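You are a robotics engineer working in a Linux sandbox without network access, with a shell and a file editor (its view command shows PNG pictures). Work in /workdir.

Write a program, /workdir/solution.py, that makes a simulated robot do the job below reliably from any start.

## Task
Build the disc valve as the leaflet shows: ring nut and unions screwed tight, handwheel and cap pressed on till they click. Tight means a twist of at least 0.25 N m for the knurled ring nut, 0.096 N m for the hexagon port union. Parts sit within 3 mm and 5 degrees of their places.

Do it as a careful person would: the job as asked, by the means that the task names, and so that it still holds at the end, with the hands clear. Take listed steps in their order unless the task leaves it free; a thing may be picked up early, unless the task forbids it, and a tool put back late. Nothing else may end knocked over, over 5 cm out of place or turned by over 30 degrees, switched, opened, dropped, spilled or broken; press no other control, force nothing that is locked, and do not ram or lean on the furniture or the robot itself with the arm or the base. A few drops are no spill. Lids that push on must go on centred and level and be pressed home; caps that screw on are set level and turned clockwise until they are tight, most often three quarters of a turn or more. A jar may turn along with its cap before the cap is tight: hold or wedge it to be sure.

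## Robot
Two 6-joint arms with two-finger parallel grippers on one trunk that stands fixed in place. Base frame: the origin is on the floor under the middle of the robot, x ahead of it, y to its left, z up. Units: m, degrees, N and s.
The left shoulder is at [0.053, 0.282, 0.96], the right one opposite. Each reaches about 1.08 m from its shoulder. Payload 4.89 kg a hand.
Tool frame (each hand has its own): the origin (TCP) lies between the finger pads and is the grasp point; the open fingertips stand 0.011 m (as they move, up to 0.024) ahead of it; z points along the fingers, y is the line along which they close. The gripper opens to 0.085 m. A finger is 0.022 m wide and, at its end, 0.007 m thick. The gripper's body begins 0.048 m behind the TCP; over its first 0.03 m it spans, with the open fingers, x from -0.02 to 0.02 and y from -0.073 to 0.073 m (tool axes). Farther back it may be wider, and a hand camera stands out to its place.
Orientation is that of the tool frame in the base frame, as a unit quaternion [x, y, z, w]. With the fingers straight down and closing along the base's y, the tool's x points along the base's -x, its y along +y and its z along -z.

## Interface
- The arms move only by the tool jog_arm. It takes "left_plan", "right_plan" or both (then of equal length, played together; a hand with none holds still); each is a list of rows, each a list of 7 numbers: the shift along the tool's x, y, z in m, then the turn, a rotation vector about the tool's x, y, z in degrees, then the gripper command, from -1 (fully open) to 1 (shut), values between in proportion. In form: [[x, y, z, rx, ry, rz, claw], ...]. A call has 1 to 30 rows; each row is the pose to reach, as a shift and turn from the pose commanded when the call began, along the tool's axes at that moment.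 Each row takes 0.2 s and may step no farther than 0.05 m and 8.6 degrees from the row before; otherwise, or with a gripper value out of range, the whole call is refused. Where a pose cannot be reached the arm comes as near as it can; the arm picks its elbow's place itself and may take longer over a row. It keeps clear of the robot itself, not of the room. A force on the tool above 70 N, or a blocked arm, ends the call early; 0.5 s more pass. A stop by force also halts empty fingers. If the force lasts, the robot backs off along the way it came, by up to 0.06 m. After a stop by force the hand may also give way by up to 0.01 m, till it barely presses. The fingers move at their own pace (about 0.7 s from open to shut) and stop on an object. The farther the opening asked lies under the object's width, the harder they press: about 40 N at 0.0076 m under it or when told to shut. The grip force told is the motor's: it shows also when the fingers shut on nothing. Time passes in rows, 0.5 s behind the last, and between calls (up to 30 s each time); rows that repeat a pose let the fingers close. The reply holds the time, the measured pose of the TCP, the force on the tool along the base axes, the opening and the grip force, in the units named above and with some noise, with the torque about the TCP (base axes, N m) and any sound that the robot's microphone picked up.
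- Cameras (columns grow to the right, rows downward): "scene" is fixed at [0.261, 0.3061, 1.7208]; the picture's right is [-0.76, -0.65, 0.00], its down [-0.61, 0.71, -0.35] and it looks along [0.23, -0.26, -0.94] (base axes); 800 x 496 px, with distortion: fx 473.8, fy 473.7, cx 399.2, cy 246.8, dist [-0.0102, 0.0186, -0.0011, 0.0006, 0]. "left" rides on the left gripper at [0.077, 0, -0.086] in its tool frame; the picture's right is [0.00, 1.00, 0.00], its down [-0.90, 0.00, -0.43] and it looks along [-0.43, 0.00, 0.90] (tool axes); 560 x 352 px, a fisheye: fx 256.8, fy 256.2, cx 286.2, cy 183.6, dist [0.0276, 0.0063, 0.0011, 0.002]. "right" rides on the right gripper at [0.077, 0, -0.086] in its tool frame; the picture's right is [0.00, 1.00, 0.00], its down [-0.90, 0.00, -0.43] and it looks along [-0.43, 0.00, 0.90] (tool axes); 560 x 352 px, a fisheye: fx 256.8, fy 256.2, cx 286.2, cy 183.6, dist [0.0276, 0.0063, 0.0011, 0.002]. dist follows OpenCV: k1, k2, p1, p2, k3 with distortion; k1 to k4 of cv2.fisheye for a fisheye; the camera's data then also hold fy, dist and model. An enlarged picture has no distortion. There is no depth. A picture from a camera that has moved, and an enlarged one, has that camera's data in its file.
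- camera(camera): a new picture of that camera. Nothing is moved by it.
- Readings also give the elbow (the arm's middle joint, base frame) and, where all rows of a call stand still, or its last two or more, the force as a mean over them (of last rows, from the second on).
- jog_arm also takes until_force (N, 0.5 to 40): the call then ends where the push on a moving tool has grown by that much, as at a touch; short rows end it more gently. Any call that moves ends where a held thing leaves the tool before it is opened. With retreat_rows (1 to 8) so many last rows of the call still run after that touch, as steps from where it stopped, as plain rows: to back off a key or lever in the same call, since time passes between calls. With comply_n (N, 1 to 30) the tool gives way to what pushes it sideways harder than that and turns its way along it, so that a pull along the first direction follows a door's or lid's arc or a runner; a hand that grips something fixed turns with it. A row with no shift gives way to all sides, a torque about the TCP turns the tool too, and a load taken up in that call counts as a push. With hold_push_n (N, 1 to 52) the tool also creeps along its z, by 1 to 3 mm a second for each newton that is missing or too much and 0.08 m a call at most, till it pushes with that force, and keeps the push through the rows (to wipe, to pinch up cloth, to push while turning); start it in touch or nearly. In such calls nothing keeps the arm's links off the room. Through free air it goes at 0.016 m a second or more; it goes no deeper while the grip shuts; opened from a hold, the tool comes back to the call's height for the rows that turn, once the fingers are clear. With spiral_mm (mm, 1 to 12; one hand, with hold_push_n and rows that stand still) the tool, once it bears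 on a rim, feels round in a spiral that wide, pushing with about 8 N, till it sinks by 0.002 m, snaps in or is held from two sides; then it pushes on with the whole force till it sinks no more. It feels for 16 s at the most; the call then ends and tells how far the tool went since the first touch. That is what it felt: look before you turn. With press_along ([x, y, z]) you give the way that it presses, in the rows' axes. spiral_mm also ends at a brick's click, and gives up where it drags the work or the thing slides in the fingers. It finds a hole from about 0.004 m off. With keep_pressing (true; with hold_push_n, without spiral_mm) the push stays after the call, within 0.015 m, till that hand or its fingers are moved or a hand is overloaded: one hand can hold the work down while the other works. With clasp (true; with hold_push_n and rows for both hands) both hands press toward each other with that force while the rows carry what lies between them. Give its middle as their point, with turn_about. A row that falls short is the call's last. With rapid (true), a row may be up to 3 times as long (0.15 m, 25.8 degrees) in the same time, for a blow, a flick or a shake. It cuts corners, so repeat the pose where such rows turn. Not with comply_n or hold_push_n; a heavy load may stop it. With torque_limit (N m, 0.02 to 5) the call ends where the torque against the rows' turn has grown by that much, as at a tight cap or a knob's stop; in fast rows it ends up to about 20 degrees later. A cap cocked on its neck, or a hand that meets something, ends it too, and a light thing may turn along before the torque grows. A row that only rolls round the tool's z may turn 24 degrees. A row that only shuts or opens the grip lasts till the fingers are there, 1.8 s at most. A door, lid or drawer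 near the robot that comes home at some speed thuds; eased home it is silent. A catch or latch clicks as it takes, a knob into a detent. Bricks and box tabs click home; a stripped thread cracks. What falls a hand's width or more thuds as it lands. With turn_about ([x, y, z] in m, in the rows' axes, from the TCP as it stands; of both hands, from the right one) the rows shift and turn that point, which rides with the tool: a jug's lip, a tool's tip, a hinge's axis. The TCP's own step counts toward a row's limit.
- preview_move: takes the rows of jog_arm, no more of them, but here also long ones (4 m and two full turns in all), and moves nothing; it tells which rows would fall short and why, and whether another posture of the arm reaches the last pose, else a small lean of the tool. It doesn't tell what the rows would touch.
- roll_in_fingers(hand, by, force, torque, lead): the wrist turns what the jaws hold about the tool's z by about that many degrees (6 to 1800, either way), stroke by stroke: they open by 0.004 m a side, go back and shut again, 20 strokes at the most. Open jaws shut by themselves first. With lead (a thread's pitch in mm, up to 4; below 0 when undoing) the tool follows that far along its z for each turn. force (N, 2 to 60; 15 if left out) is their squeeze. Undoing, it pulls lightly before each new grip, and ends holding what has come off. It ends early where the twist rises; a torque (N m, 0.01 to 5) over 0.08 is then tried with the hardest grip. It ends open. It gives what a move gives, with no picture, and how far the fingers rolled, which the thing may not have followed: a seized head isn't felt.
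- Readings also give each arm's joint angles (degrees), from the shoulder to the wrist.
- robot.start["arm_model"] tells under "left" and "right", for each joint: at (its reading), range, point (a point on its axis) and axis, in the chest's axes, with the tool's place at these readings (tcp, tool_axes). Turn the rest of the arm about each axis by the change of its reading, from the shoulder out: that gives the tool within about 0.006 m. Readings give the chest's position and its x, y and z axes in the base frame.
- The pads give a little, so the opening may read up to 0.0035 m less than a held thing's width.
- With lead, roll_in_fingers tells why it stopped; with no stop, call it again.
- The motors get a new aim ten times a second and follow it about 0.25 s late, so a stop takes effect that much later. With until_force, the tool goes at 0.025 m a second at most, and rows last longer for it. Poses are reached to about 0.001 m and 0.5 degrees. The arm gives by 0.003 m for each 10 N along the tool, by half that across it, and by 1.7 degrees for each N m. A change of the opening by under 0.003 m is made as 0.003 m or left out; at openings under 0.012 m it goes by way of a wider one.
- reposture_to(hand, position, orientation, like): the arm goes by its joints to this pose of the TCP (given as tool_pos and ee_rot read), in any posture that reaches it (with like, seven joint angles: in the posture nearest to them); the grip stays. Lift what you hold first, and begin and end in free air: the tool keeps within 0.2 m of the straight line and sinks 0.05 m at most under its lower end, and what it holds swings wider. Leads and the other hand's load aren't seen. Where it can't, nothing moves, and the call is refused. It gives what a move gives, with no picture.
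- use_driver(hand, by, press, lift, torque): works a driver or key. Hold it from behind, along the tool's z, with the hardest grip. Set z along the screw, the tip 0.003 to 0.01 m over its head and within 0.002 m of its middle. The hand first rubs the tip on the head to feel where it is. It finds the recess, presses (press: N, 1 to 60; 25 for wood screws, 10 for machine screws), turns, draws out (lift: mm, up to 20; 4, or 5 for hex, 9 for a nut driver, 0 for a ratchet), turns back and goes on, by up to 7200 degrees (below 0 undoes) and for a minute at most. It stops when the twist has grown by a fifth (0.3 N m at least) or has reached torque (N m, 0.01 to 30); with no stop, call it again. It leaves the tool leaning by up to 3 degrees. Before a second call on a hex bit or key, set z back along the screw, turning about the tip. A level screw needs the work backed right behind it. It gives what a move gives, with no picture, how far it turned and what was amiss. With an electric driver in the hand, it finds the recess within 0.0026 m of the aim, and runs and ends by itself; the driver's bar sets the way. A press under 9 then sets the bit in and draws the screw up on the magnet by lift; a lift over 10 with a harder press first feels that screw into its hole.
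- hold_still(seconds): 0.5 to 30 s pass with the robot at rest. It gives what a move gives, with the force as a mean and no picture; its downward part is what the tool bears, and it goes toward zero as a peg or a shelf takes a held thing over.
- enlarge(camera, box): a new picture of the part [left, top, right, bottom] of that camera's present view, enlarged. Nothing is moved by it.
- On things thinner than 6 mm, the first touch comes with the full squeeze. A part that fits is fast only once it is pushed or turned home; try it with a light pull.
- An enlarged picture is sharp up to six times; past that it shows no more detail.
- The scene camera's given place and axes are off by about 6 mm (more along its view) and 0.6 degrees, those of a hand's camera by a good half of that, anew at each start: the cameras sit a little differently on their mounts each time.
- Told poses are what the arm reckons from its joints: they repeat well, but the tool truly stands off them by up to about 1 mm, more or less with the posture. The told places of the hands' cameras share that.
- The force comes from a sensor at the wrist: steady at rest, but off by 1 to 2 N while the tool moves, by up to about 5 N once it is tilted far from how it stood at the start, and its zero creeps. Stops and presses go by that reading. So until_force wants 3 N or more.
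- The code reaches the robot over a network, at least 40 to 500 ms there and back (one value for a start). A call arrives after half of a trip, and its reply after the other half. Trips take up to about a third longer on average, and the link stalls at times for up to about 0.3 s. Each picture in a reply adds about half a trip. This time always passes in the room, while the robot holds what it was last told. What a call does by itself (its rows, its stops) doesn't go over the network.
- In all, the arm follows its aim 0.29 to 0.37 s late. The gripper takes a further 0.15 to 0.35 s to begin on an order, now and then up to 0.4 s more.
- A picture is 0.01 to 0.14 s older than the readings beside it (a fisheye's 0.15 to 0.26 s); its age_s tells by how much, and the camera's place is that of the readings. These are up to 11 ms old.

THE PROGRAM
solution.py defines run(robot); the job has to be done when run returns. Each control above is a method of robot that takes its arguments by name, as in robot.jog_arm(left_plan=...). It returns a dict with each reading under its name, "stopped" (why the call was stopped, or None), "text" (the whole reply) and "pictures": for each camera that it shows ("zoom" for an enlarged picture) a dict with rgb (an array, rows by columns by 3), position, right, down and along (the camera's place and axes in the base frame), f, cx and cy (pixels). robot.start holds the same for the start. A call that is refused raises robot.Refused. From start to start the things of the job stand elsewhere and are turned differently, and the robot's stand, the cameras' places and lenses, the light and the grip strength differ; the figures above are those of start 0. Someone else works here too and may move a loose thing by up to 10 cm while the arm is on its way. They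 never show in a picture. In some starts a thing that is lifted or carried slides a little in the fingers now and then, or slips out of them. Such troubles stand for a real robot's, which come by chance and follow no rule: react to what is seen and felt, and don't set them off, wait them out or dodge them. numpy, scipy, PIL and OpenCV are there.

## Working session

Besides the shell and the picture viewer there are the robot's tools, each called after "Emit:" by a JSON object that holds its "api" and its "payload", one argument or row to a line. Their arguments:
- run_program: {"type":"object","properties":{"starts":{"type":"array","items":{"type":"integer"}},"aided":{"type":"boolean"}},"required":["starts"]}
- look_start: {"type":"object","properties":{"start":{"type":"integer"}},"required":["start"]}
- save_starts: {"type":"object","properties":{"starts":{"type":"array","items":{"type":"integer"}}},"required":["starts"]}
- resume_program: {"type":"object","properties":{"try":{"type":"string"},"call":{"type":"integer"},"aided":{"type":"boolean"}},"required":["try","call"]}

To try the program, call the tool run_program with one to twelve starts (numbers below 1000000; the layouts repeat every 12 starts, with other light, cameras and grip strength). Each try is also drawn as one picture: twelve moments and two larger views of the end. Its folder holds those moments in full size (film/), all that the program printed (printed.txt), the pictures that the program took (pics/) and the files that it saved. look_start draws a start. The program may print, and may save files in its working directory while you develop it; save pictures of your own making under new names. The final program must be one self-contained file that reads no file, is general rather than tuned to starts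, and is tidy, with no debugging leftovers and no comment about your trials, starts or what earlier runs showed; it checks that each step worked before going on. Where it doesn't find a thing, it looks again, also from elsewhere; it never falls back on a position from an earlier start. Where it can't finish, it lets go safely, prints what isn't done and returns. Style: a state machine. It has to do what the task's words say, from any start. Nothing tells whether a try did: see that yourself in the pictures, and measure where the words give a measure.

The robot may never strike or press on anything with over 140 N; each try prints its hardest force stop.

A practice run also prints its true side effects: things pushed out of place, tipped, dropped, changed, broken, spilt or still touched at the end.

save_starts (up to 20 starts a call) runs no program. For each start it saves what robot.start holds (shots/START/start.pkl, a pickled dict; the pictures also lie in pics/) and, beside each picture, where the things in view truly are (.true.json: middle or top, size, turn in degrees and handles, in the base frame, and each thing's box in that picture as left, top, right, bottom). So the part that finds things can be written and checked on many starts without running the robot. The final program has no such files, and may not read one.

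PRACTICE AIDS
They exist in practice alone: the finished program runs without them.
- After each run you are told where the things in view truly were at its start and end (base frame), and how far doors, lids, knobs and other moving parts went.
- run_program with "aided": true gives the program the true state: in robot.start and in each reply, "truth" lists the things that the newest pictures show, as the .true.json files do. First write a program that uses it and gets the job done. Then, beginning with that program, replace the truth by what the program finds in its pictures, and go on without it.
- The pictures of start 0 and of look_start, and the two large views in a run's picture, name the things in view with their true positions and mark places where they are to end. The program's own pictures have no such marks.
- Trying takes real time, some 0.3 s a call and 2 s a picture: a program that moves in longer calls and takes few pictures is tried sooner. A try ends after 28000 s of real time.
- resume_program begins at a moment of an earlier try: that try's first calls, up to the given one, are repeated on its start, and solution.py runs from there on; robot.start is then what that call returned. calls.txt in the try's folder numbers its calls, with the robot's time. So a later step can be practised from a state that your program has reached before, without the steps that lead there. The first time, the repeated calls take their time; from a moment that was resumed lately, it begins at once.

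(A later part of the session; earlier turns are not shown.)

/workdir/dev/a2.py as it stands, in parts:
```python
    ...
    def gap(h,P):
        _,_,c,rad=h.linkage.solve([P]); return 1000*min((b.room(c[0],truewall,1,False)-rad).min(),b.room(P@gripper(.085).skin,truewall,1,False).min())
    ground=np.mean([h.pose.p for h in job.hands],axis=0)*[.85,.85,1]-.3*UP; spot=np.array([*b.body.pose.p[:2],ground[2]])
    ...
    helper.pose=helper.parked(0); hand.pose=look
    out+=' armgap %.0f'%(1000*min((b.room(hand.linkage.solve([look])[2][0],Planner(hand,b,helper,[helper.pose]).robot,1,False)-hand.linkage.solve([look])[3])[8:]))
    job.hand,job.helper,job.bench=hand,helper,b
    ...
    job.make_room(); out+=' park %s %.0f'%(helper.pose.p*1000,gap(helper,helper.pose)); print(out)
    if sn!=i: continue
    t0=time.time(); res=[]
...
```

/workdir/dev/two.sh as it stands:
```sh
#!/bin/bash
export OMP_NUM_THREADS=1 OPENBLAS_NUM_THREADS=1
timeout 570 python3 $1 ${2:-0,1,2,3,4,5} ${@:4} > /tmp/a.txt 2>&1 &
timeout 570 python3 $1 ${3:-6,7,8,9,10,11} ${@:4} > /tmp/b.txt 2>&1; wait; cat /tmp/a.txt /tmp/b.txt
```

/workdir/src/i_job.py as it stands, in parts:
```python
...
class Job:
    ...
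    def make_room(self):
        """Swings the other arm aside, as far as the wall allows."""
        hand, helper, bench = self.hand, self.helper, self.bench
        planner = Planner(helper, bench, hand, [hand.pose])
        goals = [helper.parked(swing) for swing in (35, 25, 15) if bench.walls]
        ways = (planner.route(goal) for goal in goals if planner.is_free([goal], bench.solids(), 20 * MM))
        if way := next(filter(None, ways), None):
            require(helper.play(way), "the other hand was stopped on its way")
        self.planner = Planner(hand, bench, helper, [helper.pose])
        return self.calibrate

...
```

```bash
cd /workdir; cat src/h_plan.py
```

```text
# ---------------------------------------------------------------- planning grasps and moves

@dataclasses.dataclass
class Grasp:
    """A tool pose at which the fingers shut on that width, and how the hand gets there."""

    tool: Pose
    width: float
    opening: float = 0.0
    hover: Pose = None


def fan(step):
    """Angles round the circle, the smallest first."""
    return sorted(np.arange(-180, 180, step), key=abs)


class Planner:
    """Finds poses and routes that the arm reaches and that keep clear of all known things."""

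    HOVER = 36 * MM
    STEEPEST = 57

    def __init__(self, hand, bench, other, tools):
        """Plans for one hand, while the other hand may be at any of these tool poses."""
        self.hand, self.bench = hand, bench
        self.caution = 0.0  # room that the arm's links keep on top of the usual
        _, _, links, radii = other.linkage.solve(tools)
        x, _, z = other.linkage.points[0]
        self.robot = [(Slab(230, 1100, (z - 0.15) / MM), Pose(None, [x, 0, 0]))]
        radii[:Linkage.UPPER_ARM] += 22 * MM
        self.robot += [(Balls(centres, radii), Pose()) for centres in links]
        self.robot += [(gripper(other.opening), tool) for tool in tools]

    def reaches(self, tools, solids, in_passing=False):
        """Which of the poses the arm gets to with its links in free air; in passing it needs less to spare."""
        _, margin, centres, radii = self.hand.linkage.solve(tools)
        moving = slice(Linkage.UPPER_ARM, None)
        room = self.bench.room(centres[:, moving], solids + self.robot + self.bench.walls, 0.13) - radii[moving]
        degrees, distance = (1, 6 * MM) if in_passing else (5, 12 * MM + self.caution)
        return (margin > degrees) & (room.min(1) > distance)

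    def room(self, tool, opening, solids):
        """The least room that the gripper has at this pose."""
        model = gripper(opening)
        return (self.bench.room(tool @ model.skin, solids + self.robot + self.bench.walls) - model.margins).min()

    def is_free(self, tools, solids, margin, in_passing=False):
        """Whether the hand as it is, with its load, has that much room at all these poses."""
        hand = self.hand
        return self.reaches(tools, solids, in_passing).all() and all(
            self.room(tool, hand.opening, solids) > margin
            and (not hand.load or self.bench.room((tool @ hand.held) @ hand.load.skin, solids).min() > margin)
            for tool in tools)

    def route(self, goal):
        """Rows to the goal: straight if that is free, else up, across and down, as low as may be; or None."""
        hand, start, solids = self.hand, self.hand.pose, self.bench.solids()
        step = 22 * MM if hand.load else 35 * MM
        lowest = self.bench.top + (90 * MM if norm((goal.p - start.p)[:2]) > 40 * MM else 0)
        highest = max(start.p[2], goal.p[2], lowest)
        legs = [(start, goal)] if min(start.p[2], goal.p[2]) > lowest else []
        legs += [(start.at_height(highest + rise), goal.at_height(highest + rise))
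                 for rise in (0, 0.015, 0.03, 0.05, 0.08, 0.12, 0.18, 0.26)]
        for first, last in legs:
            samples = hand.way_to(last, 12 * MM, first)
            if samples and self.is_free([first] + samples, solids, 10 * MM, in_passing=True):
                up = start.line_to(first, 15 * MM, 8) + [first] if start.gap(first)[0] > MM else []
                down = [last] + last.line_to(goal, 15 * MM, 8) if last.gap(goal)[0] > MM else []
                return up + hand.way_to(last, step, first) + down + [goal] * 2
        return None

    def viewpoint(self, point, lean, distance, yaw, *but):
        """A free pose with a clear sight of the point, as like the one asked for as may be."""
        hand, solids = self.hand, self.bench.solids()
        marks = point + np.array([15 * MM * UP + 12 * MM * level(90 * k) for k in range(4)])
        for farther, share, change in itertools.product((0, 0.04, 0.1), (1, 0.5), fan(30)):
            tool = hand.viewpoint(point, yaw + change, share * lean, distance + farther)
            if (self.is_free([tool], solids, 14 * MM)
                    and in_sight(marks, (tool @ hand.mount).p, self.bench.solids(*but)).all()):
                return tool
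        raise Trouble("there is no place to look from")

    def lookout(self, point, yaw, aside):
        """A free pose from which to overlook the bench round the point."""
        for change in fan(30):
            tool = self.hand.lookout(point, yaw + change, aside)
            if self.is_free([tool], self.bench.solids(), 14 * MM):
                return tool
        raise Trouble("there is no place to overlook the bench from")

    def sweep(self, point, opening):
        """The yaw from which the upright tool can roll farthest clockwise at this point, and how far."""
        bench, first = self.bench, self.hand.yaw_for_wrist(point, -150)
        others = bench.solids(bench.body, *bench.fitted)
        tools = [Pose(tool_axes(first - degrees), point) for degrees in range(0, 301, 10)]
        runs, count = ndimage.label(self.reaches(tools, others)
                                    & [self.room(tool, opening, others) > 0 for tool in tools])
        require(count, "there is no room to turn the hand")
        longest = np.flatnonzero(runs == np.bincount(runs)[1:].argmax() + 1)
        return first - 10.0 * longest[0], 10.0 * (longest[-1] - longest[0])

    def uprights(self, point, yaws, opening, *but):
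        """The upright tool at this point, at those of the yaws that leave room to roll on a little."""
        solids, found = self.bench.solids(*but), []
        for yaw in yaws:
            tools = [Pose(tool_axes(yaw - degrees), point) for degrees in (0, 20, 40, 60)]
            wrist = self.hand.linkage.solve(tools)[0][:, 5]
            if (self.reaches(tools, solids).all() and np.ptp(wrist) < 90
                    and min(self.room(tool, opening, solids) for tool in tools[:2]) > 0):
                found.append(tools[0])
        require(found, "there is no room for the fingers")
        return found

    def steadying(self):
        """Rows that bring the shut fingertips, leaning outwards, to 8 mm over an end of the body; or None."""
        body, solids = self.bench.body.pose, self.bench.solids()
        for lean, change, end, side, facing in itertools.product((45, 55, 35), (0, 25, -25, 50, -50), *[(1, -1)] * 3):
            R = tool_axes(heading(facing * end * body.R[:, 0]) + change, -facing * lean)
            tip = np.array([-facing * 11 * MM, 0, tip_reach(0)])
            hover = Pose(R, body @ (np.array([52 * end, 14 * side, 32]) * MM) - R @ tip)
            entry = hover.shifted(0.03 * UP - 0.07 * hover.z)
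            last = entry.line_to(hover, 10 * MM, 8)
            if self.is_free([hover.shifted(-4 * MM * UP)], solids, 2 * MM) and self.is_free(last, solids, 4 * MM):
                way = self.route(entry)
                if way and self.is_free(way, solids, 8 * MM, in_passing=True):
                    return way + last + [hover] * 2
        return None

    def approach(self, grasp, thing, pose):
        """Completes the grasp with an opening and a hover pose, or gives None if it cannot be made."""
        others, itself, tool = self.bench.solids(thing), [(thing.shape, pose)], grasp.tool
        shut = gripper(grasp.width + 1 * MM)
        if (self.room(tool, grasp.width, others) < 0.6 * MM
                or thing.shape.distance((pose.inv @ tool) @ shut.skin).min() < -0.5 * MM):
            return None
        for play, back in itertools.product((14, 10, 7, 5), (UP, -tool.z)):
            opening = grasp.width + play * MM
            way = [tool.shifted(share * self.HOVER * back) for share in (0, 0.15, 0.35, 0.6, 1)]
            if (all(self.room(at, opening, others + itself) > 0.8 * MM for at in way)
                    and self.reaches(way + [tool.shifted(0.08 * UP)], others).all()):
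                return Grasp(tool, grasp.width, opening, way[-1])
        return None

    def grasp_from_above(self, thing, pose):
        """The roomiest grasp along the thing's axis: the one by which it is fitted."""
        if angle(pose.z, UP) > 50:
            return None
        width, tips = (size * MM for size in thing.kind.hold)
        first = heading(pose.R[:, 0]) + 15
        yaws = sorted(first + np.arange(0, 360, 30 if thing.kind is HANDWHEEL else 15),
                      key=lambda yaw: abs(wrap(yaw - self.hand.yaw)))
        found = []
        for yaw in yaws:
            tool = Pose(turn_onto(UP, pose.z) @ tool_axes(yaw), pose @ ((tips + tip_reach(width)) * UP))
            if grasp := self.approach(Grasp(tool, width), thing, pose):
                spare = self.room(tool, grasp.opening + 4 * MM, self.bench.solids(thing))
                found.append((min(spare, 2 * MM) + grasp.opening - width, grasp))
                if found[-1][0] > 15.5 * MM:
                    break
        return max(found, key=lambda pair: pair[0], default=(0, None))[1]

    def pinches(self, thing, pose):
        """Grasps across the thing or from end to end, each with how well the pads bear on it (mm)."""
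        spread, frames = np.linspace(-1, 1, 5)[:, None], []
        for yaw in np.arange(0, 360, 45) if abs(pose.z[2]) > 0.94 else heading(pose.z) + np.array([0, 180]):
            for lean in range(-55, 56, 5):
                R = tool_axes(yaw, lean)
                R = turn_onto(R[:, 1], R[:, 1] - pose.z * (pose.z @ R[:, 1])) @ R
                frames += [(R, width, (low + high) / 2, spread * (high - low) / 2 * pose.z @ R)
                           for width, low, high in thing.kind.bands]
        for along in (pose.z, -pose.z) if abs(pose.z[2]) < 0.5 else ():
            R, height = tool_axes(heading(along) - 90), thing.shape.height / MM
            frames.append((turn_onto(R[:, 1], along) @ R, height, height / 2, spread * [5, 0, 0]))
        for R, width, height, line in frames:
            for aside, depth in itertools.product(np.arange(-12, 13, 1.5), (1, 2, 3, 4, 5.5, 7, 10)):
                inset = np.minimum(depth - line[:, 2], 11 - np.abs(aside + line[:, 0]))
                place = np.array([aside * MM, 0, tip_reach(width * MM) - depth * MM])
                yield (np.clip(inset, 0, 6).mean(),
                       Grasp(Pose(R, pose @ (height * MM * UP) - R @ place), width * MM))

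    def turnings(self, thing, pose, tilts):
        """Grasps that can bring the thing to one of the tilts on level ground, the surest first.

        With each comes the thing's orientation there.
        """
        found, known = [], {}
        foot = (pose @ thing.shape.skin)[:, 2].min()
        for bearing, grasp in self.pinches(thing, pose):
            R, key = grasp.tool.R, (grasp.tool.R.tobytes(), grasp.width)
            if key not in known:
                known[key] = self.droop(R, grasp.width), []
                for tilt, sign in itertools.product(tilts, (1, -1)):
                    swing = turn_onto(pose.z, turn(R[:, 1] * [1, 1, 0], sign * tilt) @ UP)
                    if angle(swing @ R[:, 2], -UP) < self.STEEPEST and (tilt or sign > 0):
                        low = (thing.shape.skin @ (swing @ pose.R)[2]).min() + self.droop(swing @ R, grasp.width)
                        known[key][1].append((tilt, swing, low))
            droop, swings = known[key]
            for tilt, swing, low in swings:
                spare = min(grasp.tool.p[2] - droop - max(self.bench.top, foot - 16 * MM),
                            swing[2] @ (grasp.tool.p - pose.p) - low)
                if bearing > 1.0 and spare > 0.9 * MM:
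                    steep = max(angle(R[:, 2], -UP), angle(swing @ R[:, 2], -UP))
                    merit = bearing + min(spare / MM, 2) / 2 - 0.03 * steep - 0.08 * abs(tilt - tilts[0])
                    found.append((merit, grasp, swing @ pose.R))
        return [entry[1:] for entry in sorted(found, key=lambda entry: -entry[0])]

    @staticmethod
    def droop(R, opening):
        """How far the gripper reaches below its TCP."""
        return (gripper(opening).margins - gripper(opening).skin @ R[2]).max()

    def open_spots(self, thing, near):
        """Level places with room round them, the best for a thing that is now near that point first."""
        bench, size = self.bench, thing.shape.size
        line = np.arange(-0.26, 0.26, 8 * MM)
        grid = np.stack(np.meshgrid(line, line, [0]), -1).reshape(-1, 3) + [*bench.body.pose.p[:2], bench.top]
        outline = cv2.convexHull(np.float32(bench.footholds))
        inland = np.array([cv2.pointPolygonTest(outline, point[:2].tolist(), True) for point in grid]) > 15 * MM
        grounds = [(grid[inland], None)]
        for board in (t for t in bench.loose if t.pose and t.kind in BOARDS):
            points = grid + board.shape.height * UP
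            sunk = board.pose.inv @ (points - 8 * MM * UP)
            ring = [0 * UP] + [0.6 * size * level(45 * k) for k in range(8)]
            grounds.append((points[np.all([board.shape.distance(sunk + out) < -4 * MM for out in ring], 0)], board))
        rated, doubtful = [], [(kind.shape, pose) for kind, pose in bench.decoys]
        for points, board in grounds:
            room = bench.room(points + 8 * MM * UP, bench.solids(thing, board) + doubtful, 0.06, floor=False)
            merit = np.minimum(room, size + 30 * MM) - 0.12 * np.linalg.norm(points - near, axis=1)
            rated += zip(merit[room > size + 6 * MM], points[room > size + 6 * MM])
        spots = []
        for _, point in sorted(rated, key=lambda pair: -pair[0]):
            if len(spots) < 14 and all(norm(point - other) > 30 * MM for other in spots):
                spots.append(point)
        return spots

    def settings(self, thing, R, held, width, spots):
        """Poses on the spots, turned from R about the vertical, at which the hand can leave the thing."""
        others, shape = self.bench.solids(thing), thing.shape
        for spot in spots:
            x, y, _ = R @ shape.middle
            first = Pose(R, spot - [x, y, (shape.skin @ R[2]).min()])
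            poses = [first.turned(turn(UP, change), spot) for change in fan(20)]
            tools = [pose @ held.inv for pose in poses]
            able = self.reaches(tools, others) & self.reaches([tool.shifted(0.08 * UP) for tool in tools], others)
            for pose, tool in itertools.compress(zip(poses, tools), able):
                if (self.room(tool, width + 12 * MM, others) > 0.5 * MM
                        and self.room(tool.shifted(3 * MM * UP), width + 18 * MM, others) > 3 * MM):
                    yield pose

    def able_turnings(self, thing, pose, tilts, most):
        """Those turnings whose grasps can be made, at most two for each orientation of the tool."""
        made = collections.Counter()
        for grasp, R in self.turnings(thing, pose, tilts):
            key = grasp.tool.R.tobytes()
            if made.total() < most and made[key] < 2:
                if grasp := self.approach(grasp, thing, pose):
                    made[key] += 1
                    yield grasp, R

    def righting(self, thing, pose, most=8):
        """A grasp, and the pose to set the thing down in so that it ends upright; or None."""
        tilts = [tilt for tilt in (0, 12, 24) if tilt <= thing.kind.steady]
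        spots = self.open_spots(thing, pose.p)
        for grasp, R in self.able_turnings(thing, pose, tilts, most):
            settings = self.settings(thing, R, grasp.tool.inv @ pose, grasp.width, spots)
            for rest in itertools.islice(settings, 20):
                stood = Pose(None, [*rest.p[:2], (rest @ thing.shape.skin)[:, 2].min()])
                if self.grasp_from_above(thing, stood):
                    return grasp, rest
        return None

    def fitting(self, kind, site, held, width, yaw):
        """The tool pose, near that yaw, that has the held thing upright at the site; or None."""
        solids = self.bench.solids()
        for change in fan(15):
            R = turn_onto(tool_axes(yaw + change) @ held.z, UP) @ tool_axes(yaw + change)
            tool = Pose(R, site - R @ held.p)
            way = [tool.shifted(height * MM * UP) for height in (kind.let_go, kind.entry + 12)]
            if self.reaches(way, solids).all() and self.room(way[0], width + 5 * MM, solids) > -1.5 * MM:
                return tool
        return None

    def plan(self, thing, site):
        """The next grasp on the thing, and where to set it down; None there means: fit it."""
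        pose, kind = thing.pose, thing.kind
        if grasp := self.grasp_from_above(thing, pose):
            return grasp, None
        if kind.steady < 0:
            for grasp, _ in self.able_turnings(thing, pose, [0], 8):
                if self.fitting(kind, site, grasp.tool.inv @ pose, grasp.width, self.hand.yaw):
                    return grasp, None
        elif plan := self.righting(thing, pose):
            return plan
        spots, fallback = self.open_spots(thing, pose.p), None
        for grasp, R in self.able_turnings(thing, pose, [kind.lying], 3):
            for spot in spots[:6]:
                settings = self.settings(thing, R, grasp.tool.inv @ pose, grasp.width, [spot])
                for rest in itertools.islice(settings, 0, None, 3):
                    fallback = fallback or (grasp, rest)
                    if kind.steady < 0 or self.righting(thing, rest, 2):
                        return grasp, rest
        require(fallback, f"the {kind.name} cannot be grasped where it lies")
        return fallback
```

```bash
cd /workdir; cat src/g_bench.py
```

```text
# ---------------------------------------------------------------- what stands on the bench

def seek_body(view, ground):
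    """The pose and score of the valve body in a view straight down on a bench of about that height."""
    poses, fits = stances(BODY.shape, [0], np.arange(-0.08, 0.081, 0.02)), [(None, 0.0)]
    for spot in blue_spots(view, ground + BODY.shape.height):
        spot = spot - BODY.shape.height * UP
        coarse = view.coarse(spot, 3 * MM)
        found = scan(BODY.shape, poses, [coarse], [coarse.edge_maps], spot, 30 * MM, 3 * MM)
        fits.append(best_fit(BODY.shape, [pose for _, pose in found[:4]], [view], [4, 2.5, 1.5, 1],
                             [10, 10, 15, 0.02, 0.02, 3]))
    return max(fits, key=lambda fit: fit[1])


class Thing:
    """One thing of a kind. Its pose is None while it is lost or held."""

    def __init__(self, kind):
        self.kind, self.shape = kind, kind.shape
        self.pose, self.score = None, 0.0

    @property
    def middle(self):
        return self.pose @ self.shape.middle


class Bench:
    """The things that the camera has found, and the search for them."""

    ANY_TILT = np.linspace(0, 180, 13)
    LEVEL = [5, 5, 0.1, 0.02, 0.02, 3]  # the slack of a thing that stands flat on the bench top

    def __init__(self, body):
        self.loose = [Thing(kind) for kind in FIXTURES + SMALL_THINGS]
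        self.body = self.loose[FIXTURES.index(BODY)]
        self.body.pose = body
        self.top, self.facing = body.p[2], body.R
        self.fitted = []  # their poses are in the body's frame
        self.decoys = []  # (kind, pose) of what looked like a thing from afar, but not from near by
        self.walls = []  # the room is taken to end where the leaflet leans back to
        self.footholds = [body.p[:2]]  # places that are known to be over the bench top

    def move(self, thing, group=None, pose=None):
        """Takes the thing out of its group, and puts it into another one at this pose."""
        for former in (self.loose, self.fitted):
            if thing in former:
                former.remove(thing)
        if group is not None:
            group.append(thing)
        thing.pose = pose

    def riders(self, body, *but):
        """The shape and pose of the parts on the valve, with the body at this pose."""
        return [(t.shape, body @ t.pose) for t in self.fitted if body and t not in but]

    def solids(self, *but):
        """The shape and pose of everything that is known."""
        return [(t.shape, t.pose) for t in self.loose if t.pose and t not in but] + self.riders(self.body.pose, *but)

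    def room(self, points, solids, most=20 * MM, floor=True):
        """How far each point is from the solids and the bench top, up to the most."""
        room = np.minimum(points[..., 2] - self.top, most) if floor else np.full(points.shape[:-1], most)
        flat = points.reshape(-1, 3)
        low, high = flat.min(0, initial=9), flat.max(0, initial=-9)
        for shape, pose in solids:
            middle = pose @ shape.middle
            if norm(middle - np.clip(middle, low, high)) < shape.size + most:
                beyond = np.linalg.norm(points - middle, axis=-1) - shape.size
                near = beyond < most
                room[near] = np.minimum(room[near], np.maximum(shape.distance(pose.inv @ points[near]), beyond[near]))
        return room

    def tints(self, view):
        """Lightness, warmth and greenness of each pixel; None where no board shows to compare with."""
        boards = [view.cover(t.shape, t.pose) for t in self.loose if t.pose and t.kind in BOARDS]
        black = np.any(boards, axis=0) & view.shown
        if black.sum() < 3000:
            return None
        tones = np.log(cv2.medianBlur(np.uint8(np.minimum(view.rgb / 2, 255)), 7) + np.float32(2))
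        red, green, blue = np.moveaxis(tones, 2, 0)
        tints = [(red + green + blue) / 3, red - blue, green - (red + blue) / 2]
        return [tint - np.median(tint[black]) for tint in tints]

    def align(self, view, kinds):
        """Corrects the camera of a far view, so that it shows such things where they are known to be."""
        known, seen = [], []
        for thing in (thing for thing in self.loose if thing.pose and thing.kind in kinds):
            pose, score = refine(thing.shape, thing.pose, [view], [4, 2.5, 1.5, 1, 0.6], self.LEVEL, self.solids(thing))
            if score > thing.kind.sure and pose.gap(thing.pose)[0] < 8 * MM:
                marks = thing.shape.skin[::math.ceil(len(thing.shape.skin) / 8)]
                known += list(thing.pose @ marks)
                seen += list(unit(view.camera.inv @ (pose @ marks)))
        if known:
            view.camera = solve_camera(view.camera, np.array(known), np.array(seen))

    def take_stock(self, views, centre, reach, kinds, wanted=(), supports=BOARDS):
        """Follows the known things of these kinds and seeks the lost ones, the wanted in any pose."""
        ground = np.array([*centre[:2], self.top])
        tints = [self.tints(view) for view in views]
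        self.facing = self.body.pose.R if self.body.pose else self.facing
        for thing in self.loose:
            if thing.kind in kinds and thing.pose and any(view.shows(thing.middle) for view in views):
                guess, thing.pose = thing.pose, None
                self.adopt([self.fit(thing.kind, guess, views, tints)])
        for sought, tilts in ((set(kinds) - {UNION}, [0]), (set(wanted) - {UNION}, self.ANY_TILT),
                              (set(kinds) & {UNION}, [90]), (set(wanted) & {UNION}, self.ANY_TILT)):
            lost = dict.fromkeys(thing.kind for thing in self.loose if thing.kind in sought and not thing.pose)
            self.adopt([self.fit(kind, guess, views, tints) for kind in lost
                        for guess in self.guesses(kind, tilts, views, tints, ground, reach, supports)])

    def guesses(self, kind, tilts, views, tints, ground, reach, supports):
        """Poses at which the views show edges like those of this kind that nothing known explains."""
        shape, large = kind.shape, kind in FIXTURES
        step = 3 * MM if large else 1.3 * MM
        below = [thing for thing in self.loose if thing.pose and thing.kind in supports and not large]
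        known = self.solids(*below) + [(shape, pose) for other, pose in self.decoys if other is kind]
        coarse, maps = [view.coarse(ground, 1.1 * step) for view in views], []
        for view, small, tint in zip(views, coarse, tints):
            gate = kind.tint(*tint) & view.shown if kind.tint and tint else view.shown
            gate = cv2.dilate(np.uint8(gate), np.ones((11, 11)))
            gate = cv2.resize(gate, small.shown.shape[::-1], interpolation=cv2.INTER_NEAREST) > 0
            for other, pose in known:
                gate &= ~small.cover(other, pose) & ~small.tracing(other, pose)
            maps.append(small.edge_maps * gate)
        poses = stances(shape, tilts, np.arange(0, max((t.shape.height for t in below), default=0) + MM, 8 * MM))
        if max(tilts) > 0:
            unexplained = [layers * ~np.any([view.tracing(t.shape, t.pose) for t in below], axis=0)
                           for view, layers in zip(coarse, maps)]
            return [pose for spot in busy_spots(coarse, unexplained, min(shape.size, 25 * MM), ground, reach, 4)
                    for pose in distinct(scan(shape, poses, coarse, maps, spot, shape.size, step), 6)]
        count = 1 if large else math.ceil(reach / 0.06)
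        middles = ((np.arange(count) + 0.5) * 2 / count - 1) * reach
        found = [pair for x, y in itertools.product(middles, middles)
                 for pair in scan(shape, poses, coarse, maps, ground + [x, y, 0], reach / count, step)[:3]]
        return [pose for _, pose in sorted(found, key=lambda pair: -pair[0])[:10]]

    def fit(self, kind, guess, views, tints):
        """The guess refined, and a score for how well edges and tint agree with the kind."""
        if kind is BODY and angle(guess.R[:, 0], self.facing[:, 0]) > 90:
            guess = guess @ Pose(turn(UP, 180))
        slack, others = [3, 3, 6, 6, 6, 10], self.solids() + self.riders(kind is BODY and guess)
        if kind in FIXTURES:
            guess, slack = Pose(turn(UP, heading(guess.R[:, 0])), guess.p).at_height(self.top), self.LEVEL
        pose, score = refine(kind.shape, guess, views, [2.5, 1.5, 1, 0.6], slack, others)
        shares = [kind.tint(*(t[mask] for t in tint)).mean() for view, tint in zip(views, tints)
                  if kind.tint and tint and (mask := view.cover(kind.shape, pose) & view.shown).any()]
        return score * min(1, max(shares, default=1) / 0.4), kind, pose

    def adopt(self, fits):
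        """Gives lost things the fits that rest on something without sinking into it, the best first."""
        for score, kind, pose in sorted(fits, key=lambda fit: -fit[0]):
            thing = next((t for t in self.loose if t.kind is kind and not t.pose), None)
            if thing and score > kind.sure and (kind in FIXTURES or self.rests(thing, pose)):
                thing.pose, thing.score = pose, score
                if kind in SUPPORTS:
                    self.footholds += list((pose @ kind.shape.skin)[::8, :2])
                elif kind is LEAFLET:
                    self.walls = self.walls or [(WALL, pose @ Pose(None, [0, 0.21, -1]))]
                elif score > 0.4:
                    self.footholds.append(thing.middle[:2])

    def rests(self, thing, pose):
        """Whether at this pose the thing would lie on something, and in nothing."""
        shape = thing.shape
        crowded = any(norm(t.middle - pose @ shape.middle) < 0.5 * (t.shape.size + shape.size)
                      for t in self.loose if t.pose and t.kind not in FIXTURES and t is not thing)
        return not crowded and abs(self.room(pose @ shape.skin, self.solids(thing)).min()) < 6 * MM

    def close_fit(self, thing, views, reach):
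        """The pose and score of the thing in close views, within reach of where it was thought to be."""
        shape, others = thing.shape, self.solids(thing)

        def attempt(guesses):
            fits = [refine(shape, guess, views, [1.5, 1, 0.6, 0.4, 0.25], [3, 3, 3, 8, 8, 8], others)
                    for guess in guesses]
            return max(((pose, score * self.rests(thing, pose)) for pose, score in fits), key=lambda fit: fit[1])

        pose, score = attempt([thing.pose])
        if score < 0.55 or angle(pose.z, UP) > 8:
            ground = np.array([*thing.middle[:2], self.top])
            heights = [0] + [t.shape.height for t in self.loose if t.pose and t.kind in SUPPORTS
                             and t.shape.distance(t.pose.inv @ ground) < reach]
            heights.append(max((thing.pose @ shape.skin)[:, 2].min() - self.top, 0))
            poses = stances(shape, self.ANY_TILT, np.unique(np.round(np.array(heights) / (4 * MM))) * 4 * MM)
            coarse = [view.coarse(ground, 1 * MM) for view in views]
            found = scan(shape, poses, coarse, [view.edge_maps for view in coarse], ground, reach, 1 * MM)
            pose, score = attempt([pose] + distinct([pair for pair in found[:150] if self.rests(thing, pair[1])], 10))
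        if thing.kind is UNION:
            pose, score = attempt([pose, pose @ Pose(turn([1, 0, 0], 180), 24 * MM * UP)])
        if thing.kind is SEAT and pose.z[2] < 0:
            pose = pose.turned(turn(pose.R[:, 0], 180), pose @ shape.middle)
        for tilt in (0, thing.kind.lying, 180):
            axis = turn(np.cross(UP, pose.z), tilt) @ UP
            if angle(axis, pose.z) < 5:
                guess = pose.turned(turn_onto(pose.z, axis), pose @ shape.middle)
                settled = refine(shape, guess, views, FINE, [2, 2, 2, 0.02, 0.02, 5], others)
                pose, score = settled if score and settled[1] > score - 0.05 else (pose, score)
        return pose, score

    def follow_neighbours(self, thing, views):
        """Corrects the poses of what stands next to the thing, from close views of it."""
        for other in self.loose:
            if (other.pose and other is not thing and other.kind not in (LEAFLET, BODY)
                    and other.shape.distance(other.pose.inv @ thing.middle) < 38 * MM):
                slack = [1.5, 1.5, 0.1, 0.02, 0.02, 0.2] if other.kind in FIXTURES else [1.5, 1.5, 1.5, 3, 3, 3]
                pose, score = refine(other.shape, other.pose, views, [2.5, 1.5, 1, 0.6], slack, self.solids(other))
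                if score > other.kind.sure + 0.1:
                    other.pose = pose

    def follow_body(self, view):
        """Corrects the body's pose from a close view; tells whether the body was about where expected."""
        body = self.body
        guesses = [body.pose.turned(turn(UP, change), body.pose.p) for change in (0, -6, 6, -14, 14)]
        pose, score = best_fit(body.shape, guesses, [view], [3, 2] + FINE, [3, 3, 0.2, 0.02, 0.02, 3],
                               self.solids(body))
        if score > BODY.sure:
            body.pose = Pose(turn(UP, heading(pose.R[:, 0])), pose.p).at_height(self.top)
        return score > BODY.sure

    def follow_part(self, part, view, place, heights):
        """Measures how the part sits at that place of the valve; tells whether it is there, and upright."""
        body, shape = self.body.pose, part.shape
        guesses = [body @ Pose(turn(UP, spin), [place, 0, height * MM]) for height in heights
                   for spin in np.arange(0, shape.period or 1, 10)]
        attempt = lambda tilt: best_fit(shape, guesses, [view], FINE, [0.3, 0.3, 6, tilt, tilt, 10], self.solids(part))
        pose, score = attempt(3)
        if angle(pose.z, UP) > 2 and (upright := attempt(0.3))[1] > score - 0.05:
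            pose, score = upright
        pose = body.inv @ pose
        seen = score > part.kind.sure + 0.1 and norm(pose.p[:2] - [place, 0]) < 2 * MM and angle(pose.z, UP) < 8
        if seen:
            part.pose = pose
        return seen
```

```bash
sleep 120; cat /tmp/a2.out; cat /tmp/a.txt /tmp/b.txt
```

```text
0 left wall gap: start -68 -68 park0 -68 look -68 (off 0 margin 24) armgap -68 park [ 331.819  -289.5378 1190.    ] -68
     seat:2 ndle:0 ring:2 nnet:0  nut:1 sweep 300 HELP (0, 26, 45) nion:55>0 sweep 300 nion:2>90 sweep 300 heel:1 cap:6 3s
12 left wall gap: start -68 -68 park0 -68 look -68 (off 4 margin 18) armgap -68 park [ 325.4889 -277.39   1189.9   ] -68
1 left wall gap: start -68 -68 park0 -68 look -68 (off 0 margin 13) armgap -68 park [ 323.3696 -273.5613 1189.9   ] -68
     seat:6 ndle:0 ring:5 nnet:24>114  nut:1 sweep 300 HELP (0, 25, 45) nion:0>90 sweep 300 nion:0>90 sweep 300 heel:1 cap:8 15s
13 left wall gap: start -68 -68 park0 -68 look -68 (off 0 margin 16) armgap -68 park [ 326.8436 -279.957  1190.1   ] -68
25 left wall gap: start -68 -68 park0 -68 look -68 (off 0 margin 20) armgap -68 park [ 326.6332 -279.568  1190.    ] -68
37 left wall gap: start -68 -68 park0 -68 look -68 (off 0 margin 22) armgap -68 park [ 332.5923 -291.122  1190.    ] -68
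49 left wall gap: start -68 -68 park0 -68 look -68 (off 0 margin 16) armgap -68 park [ 308.1236 -248.7823 1190.1   ] -68
2 right wall gap: start -68 -68 park0 -62 look -68 (off 0 margin 31) armgap -68 park [ 290.6942  225.6803 1190.1   ] -62
     seat:8 ndle:0 ring:1 nnet:1  nut:1 sweep 300 HELP (0, 31, 45) nion:45>0 sweep 300 nion:2>90 sweep 300 heel:23 cap:10 3s
14 right wall gap: start -68 -68 park0 -62 look -68 (off 0 margin 30) armgap -68 park [ 327.2677  280.505  1190.    ] -62
3 right wall gap: start -68 -68 park0 -62 look -68 (off 0 margin 26) armgap -68 park [ 295.8565  232.3911 1190.1   ] -62
     seat:3 ndle:0 ring:1 nnet:0  nut:1 sweep 300 HELP (0, 32, 45) nion:0>90 sweep 300 nion:25>0 sweep 300 heel:1 cap:10 3s
4 left wall gap: start -68 -68 park0 -68 look -68 (off 0 margin 22) armgap -68 park [ 279.0899 -212.8531 1189.9   ] -68
     seat:7 ndle:1 ring:0 nnet:1  nut:21 sweep 300 HELP (0, 28, 45) nion:0>90 sweep 300 nion:2>90 sweep 300 heel:1 cap:4 3s
100 left wall gap: start -68 -68 park0 -68 look -68 (off 0 margin 34) armgap -68 park [ 275.5409 -209.5055 1190.    ] -68
5 left wall gap: start -68 -68 park0 -68 look -68 (off 3 margin 47) armgap -68 park [ 285.0476 -219.58   1189.9   ] -68
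     seat:7 ndle:1 ring:1 nnet:1  nut:1 sweep 300 HELP (0, 25, 45) nion:1>90 sweep 300 nion:0>90 sweep 300 heel:1 cap:8 10s
1001 left wall gap: start -68 -68 park0 -68 look -68 (off 45 margin 39) armgap -68 park [ 277.5956 -211.4149 1189.9   ] -68
6 left wall gap: start -68 -68 park0 -68 look -68 (off 0 margin 44) armgap -68 park [ 293.8646 -229.9231 1190.1   ] -68
     seat:5 ndle:0 ring:0 nnet:1  nut:3 sweep 300 HELP (1, 26, 45) nion:2>90 sweep 300 nion:50>0 sweep 300 heel:0 cap:7 4s
7 left wall gap: start -68 -68 park0 -68 look -68 (off 0 margin 31) armgap -68 park [ 306.4997 -246.6469 1190.    ] -68
     seat:15>12 ndle:0 ring:1 nnet:0  nut:1 sweep 300 HELP (0, 25, 45) nion:50>0 sweep 300 nion:50>0 sweep 300 heel:0 cap:2 2s
8 right wall gap: start -68 -68 park0 -50 look -68 (off 68 margin 63) armgap -68 park [ 227.5022  169.3385 1189.9   ] -50
     seat:8 ndle:0 ring:1 nnet:1  nut:2 sweep 300 HELP (2, 34, 45) nion:50>0 sweep 300 nion:35>0 sweep 300 heel:0 cap:5 3s
20 right wall gap: start -68 -68 park0 -50 look -68 (off 32 margin 60) armgap -68 park [ 215.0694  161.3271 1189.9   ] -50
32 right wall gap: start -68 -68 park0 -50 look -68 (off 59 margin 70) armgap -68 park [ 192.8584  149.4149 1190.1   ] -50
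9 left wall gap: start -68 -68 park0 -68 look -68 (off 0 margin 28) armgap -68 park [ 316.2212 -261.5101 1190.2   ] -68
     seat:4 ndle:0 ring:1 nnet:0  nut:20 sweep 300 HELP (0, 26, 45) nion:0>90 sweep 300 nion:0>90 sweep 300 heel:1 cap:4 3s
10 left wall gap: start -68 -68 park0 -68 look -68 (off 0 margin 22) armgap -68 park [ 315.8156 -260.6439 1189.9   ] -68
     seat:6>0 ndle:0 ring:1 nnet:0  nut:2 sweep 300 HELP (0, 26, 45) nion:2>90 sweep 300 nion:2>90 sweep 300 heel:1 cap:10 5s
11 left wall gap: start -68 -68 park0 -68 look -68 (off 0 margin 18) armgap -68 park [ 311.2792 -253.748  1190.    ] -68
     seat:10 ndle:0 ring:0 nnet:0  nut:1 sweep 300 HELP (1, 25, 45) nion:0>90 sweep 300 nion:35>0 sweep 300 heel:0 cap:4 6s
0 left wall gap: start -68 -68 park0 -68 look -68 (off 0 margin 24) armgap -68 park [ 331.819  -289.5378 1190.    ] -68
     seat:2 ndle:0 ring:2 nnet:0  nut:1 sweep 300 HELP (0, 26, 45) nion:55>0 sweep 300 nion:2>90 sweep 300 heel:1 cap:6 3s
12 left wall gap: start -68 -68 park0 -68 look -68 (off 4 margin 18) armgap -68 park [ 325.4889 -277.39   1189.9   ] -68
1 left wall gap: start -68 -68 park0 -68 look -68 (off 0 margin 13) armgap -68 park [ 323.3696 -273.5613 1189.9   ] -68
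     seat:6 ndle:0 ring:5 nnet:24>114  nut:1 sweep 300 HELP (0, 25, 45) nion:0>90 sweep 300 nion:0>90 sweep 300 heel:1 cap:8 15s
13 left wall gap: start -68 -68 park0 -68 look -68 (off 0 margin 16) armgap -68 park [ 326.8436 -279.957  1190.1   ] -68
25 left wall gap: start -68 -68 park0 -68 look -68 (off 0 margin 20) armgap -68 park [ 326.6332 -279.568  1190.    ] -68
37 left wall gap: start -68 -68 park0 -68 look -68 (off 0 margin 22) armgap -68 park [ 332.5923 -291.122  1190.    ] -68
49 left wall gap: start -68 -68 park0 -68 look -68 (off 0 margin 16) armgap -68 park [ 308.1236 -248.7823 1190.1   ] -68
2 right wall gap: start -68 -68 park0 -62 look -68 (off 0 margin 31) armgap -68 park [ 290.6942  225.6803 1190.1   ] -62
     seat:8 ndle:0 ring:1 nnet:1  nut:1 sweep 300 HELP (0, 31, 45) nion:45>0 sweep 300 nion:2>90 sweep 300 heel:23 cap:10 3s
14 right wall gap: start -68 -68 park0 -62 look -68 (off 0 margin 30) armgap -68 park [ 327.2677  280.505  1190.    ] -62
3 right wall gap: start -68 -68 park0 -62 look -68 (off 0 margin 26) armgap -68 park [ 295.8565  232.3911 1190.1   ] -62
     seat:3 ndle:0 ring:1 nnet:0  nut:1 sweep 300 HELP (0, 32, 45) nion:0>90 sweep 300 nion:25>0 sweep 300 heel:1 cap:10 3s
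4 left wall gap: start -68 -68 park0 -68 look -68 (off 0 margin 22) armgap -68 park [ 279.0899 -212.8531 1189.9   ] -68
     seat:7 ndle:1 ring:0 nnet:1  nut:21 sweep 300 HELP (0, 28, 45) nion:0>90 sweep 300 nion:2>90 sweep 300 heel:1 cap:4 3s
100 left wall gap: start -68 -68 park0 -68 look -68 (off 0 margin 34) armgap -68 park [ 275.5409 -209.5055 1190.    ] -68
5 left wall gap: start -68 -68 park0 -68 look -68 (off 3 margin 47) armgap -68 park [ 285.0476 -219.58   1189.9   ] -68
     seat:7 ndle:1 ring:1 nnet:1  nut:1 sweep 300 HELP (0, 25, 45) nion:1>90 sweep 300 nion:0>90 sweep 300 heel:1 cap:8 10s
1001 left wall gap: start -68 -68 park0 -68 look -68 (off 45 margin 39) armgap -68 park [ 277.5956 -211.4149 1189.9   ] -68
6 left wall gap: start -68 -68 park0 -68 look -68 (off 0 margin 44) armgap -68 park [ 293.8646 -229.9231 1190.1   ] -68
     seat:5 ndle:0 ring:0 nnet:1  nut:3 sweep 300 HELP (1, 26, 45) nion:2>90 sweep 300 nion:50>0 sweep 300 heel:0 cap:7 4s
7 left wall gap: start -68 -68 park0 -68 look -68 (off 0 margin 31) armgap -68 park [ 306.4997 -246.6469 1190.    ] -68
     seat:15>12 ndle:0 ring:1 nnet:0  nut:1 sweep 300 HELP (0, 25, 45) nion:50>0 sweep 300 nion:50>0 sweep 300 heel:0 cap:2 2s
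8 right wall gap: start -68 -68 park0 -50 look -68 (off 68 margin 63) armgap -68 park [ 227.5022  169.3385 1189.9   ] -50
     seat:8 ndle:0 ring:1 nnet:1  nut:2 sweep 300 HELP (2, 34, 45) nion:50>0 sweep 300 nion:35>0 sweep 300 heel:0 cap:5 3s
20 right wall gap: start -68 -68 park0 -50 look -68 (off 32 margin 60) armgap -68 park [ 215.0694  161.3271 1189.9   ] -50
32 right wall gap: start -68 -68 park0 -50 look -68 (off 59 margin 70) armgap -68 park [ 192.8584  149.4149 1190.1   ] -50
9 left wall gap: start -68 -68 park0 -68 look -68 (off 0 margin 28) armgap -68 park [ 316.2212 -261.5101 1190.2   ] -68
     seat:4 ndle:0 ring:1 nnet:0  nut:20 sweep 300 HELP (0, 26, 45) nion:0>90 sweep 300 nion:0>90 sweep 300 heel:1 cap:4 3s
10 left wall gap: start -68 -68 park0 -68 look -68 (off 0 margin 22) armgap -68 park [ 315.8156 -260.6439 1189.9   ] -68
     seat:6>0 ndle:0 ring:1 nnet:0  nut:2 sweep 300 HELP (0, 26, 45) nion:2>90 sweep 300 nion:2>90 sweep 300 heel:1 cap:10 5s
11 left wall gap: start -68 -68 park0 -68 look -68 (off 0 margin 18) armgap -68 park [ 311.2792 -253.748  1190.    ] -68
     seat:10 ndle:0 ring:0 nnet:0  nut:1 sweep 300 HELP (1, 25, 45) nion:0>90 sweep 300 nion:35>0 sweep 300 heel:0 cap:4 6s
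```

```bash
cd /workdir; sed -i 's/truewall,1,False/truewall,1.,False/g; s/\.robot,1,False/.robot,1.,False/' dev/a2.py; sed -i 's/planner.is_free(\[goal\], bench.solids(), 20 \* MM)/planner.is_free([goal], bench.solids(), 14 * MM)/' src/i_job.py; sed -i 's/    if sn!=i: continue/    if sn!=i or len(sys.argv)>2: continue/' dev/a2.py; dev/two.sh dev/a2.py 0,1,2,3,4,5 6,7,8,9,10,11 q
```

```text
0 left wall gap: start 393 81 park0 223 look 230 (off 0 margin 24) armgap 260 park [ 357.5092 -468.9833 1190.    ] 101
12 left wall gap: start 386 18 park0 228 look 227 (off 4 margin 18) armgap 251 park [ 359.3309 -455.477  1189.9   ] 109
1 left wall gap: start 381 -1 park0 227 look 212 (off 0 margin 13) armgap 200 park [ 359.9042 -451.1179 1189.9   ] 109
13 left wall gap: start 473 79 park0 224 look 211 (off 0 margin 16) armgap 202 park [ 358.8927 -458.396  1190.1   ] 105
25 left wall gap: start 405 72 park0 225 look 211 (off 0 margin 20) armgap 201 park [ 358.9436 -457.9567 1190.    ] 105
37 left wall gap: start 442 39 park0 220 look 211 (off 0 margin 22) armgap 208 park [ 357.2144 -470.7385 1190.    ] 97
49 left wall gap: start 385 113 park0 239 look 211 (off 0 margin 16) armgap 188 park [ 361.5328 -422.0253 1190.1   ] 128
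2 right wall gap: start 112 415 park0 638 look 228 (off 0 margin 31) armgap 170 park [ 360.4097  393.0106 1190.1   ] 688
14 right wall gap: start 80 491 park0 644 look 227 (off 0 margin 30) armgap 194 park [ 359.0193  458.9916 1190.    ] 734
3 right wall gap: start 34 431 park0 639 look 234 (off 0 margin 26) armgap 165 park [ 360.8119  401.6449 1190.1   ] 694
4 left wall gap: start 413 55 park0 215 look 220 (off 0 margin 22) armgap 294 park [ 358.2252 -375.9619 1189.9   ] 118
100 left wall gap: start 416 86 park0 217 look 219 (off 0 margin 34) armgap 299 park [ 357.2593 -371.3169 1190.    ] 122
5 left wall gap: start 356 25 park0 157 look 222 (off 3 margin 47) armgap 178 park [ 359.2863 -384.9649 1189.9   ] 57
1001 left wall gap: start 384 31 park0 162 look 191 (off 45 margin 39) armgap 194 park [ 357.9588 -373.9055 1189.9   ] 67
6 left wall gap: start 410 72 park0 202 look 244 (off 0 margin 44) armgap 235 park [ 360.6517 -398.4555 1190.1   ] 98
7 left wall gap: start 377 114 park0 241 look 229 (off 0 margin 31) armgap 196 park [ 361.4094 -419.4019 1190.    ] 131
8 right wall gap: start 136 644 park0 839 look 263 (off 68 margin 63) armgap 335 park [ 340.9916  310.6951 1189.9   ] 932
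20 right wall gap: start 72 607 park0 832 look 224 (off 32 margin 60) armgap 330 park [ 335.2794  297.0155 1189.9   ] 932
32 right wall gap: start 94 603 park0 823 look 238 (off 59 margin 70) armgap 319 park [ 324.0325  274.5541 1190.1   ] 932
9 left wall gap: start 437 64 park0 243 look 229 (off 0 margin 28) armgap 262 park [ 360.8294 -437.2106 1190.2   ] 127
10 left wall gap: start 426 118 park0 240 look 227 (off 0 margin 22) armgap 263 park [ 360.9548 -436.1929 1189.9   ] 124
11 left wall gap: start 386 113 park0 237 look 242 (off 0 margin 18) armgap 203 park [ 361.2334 -428.0176 1190.    ] 124
```

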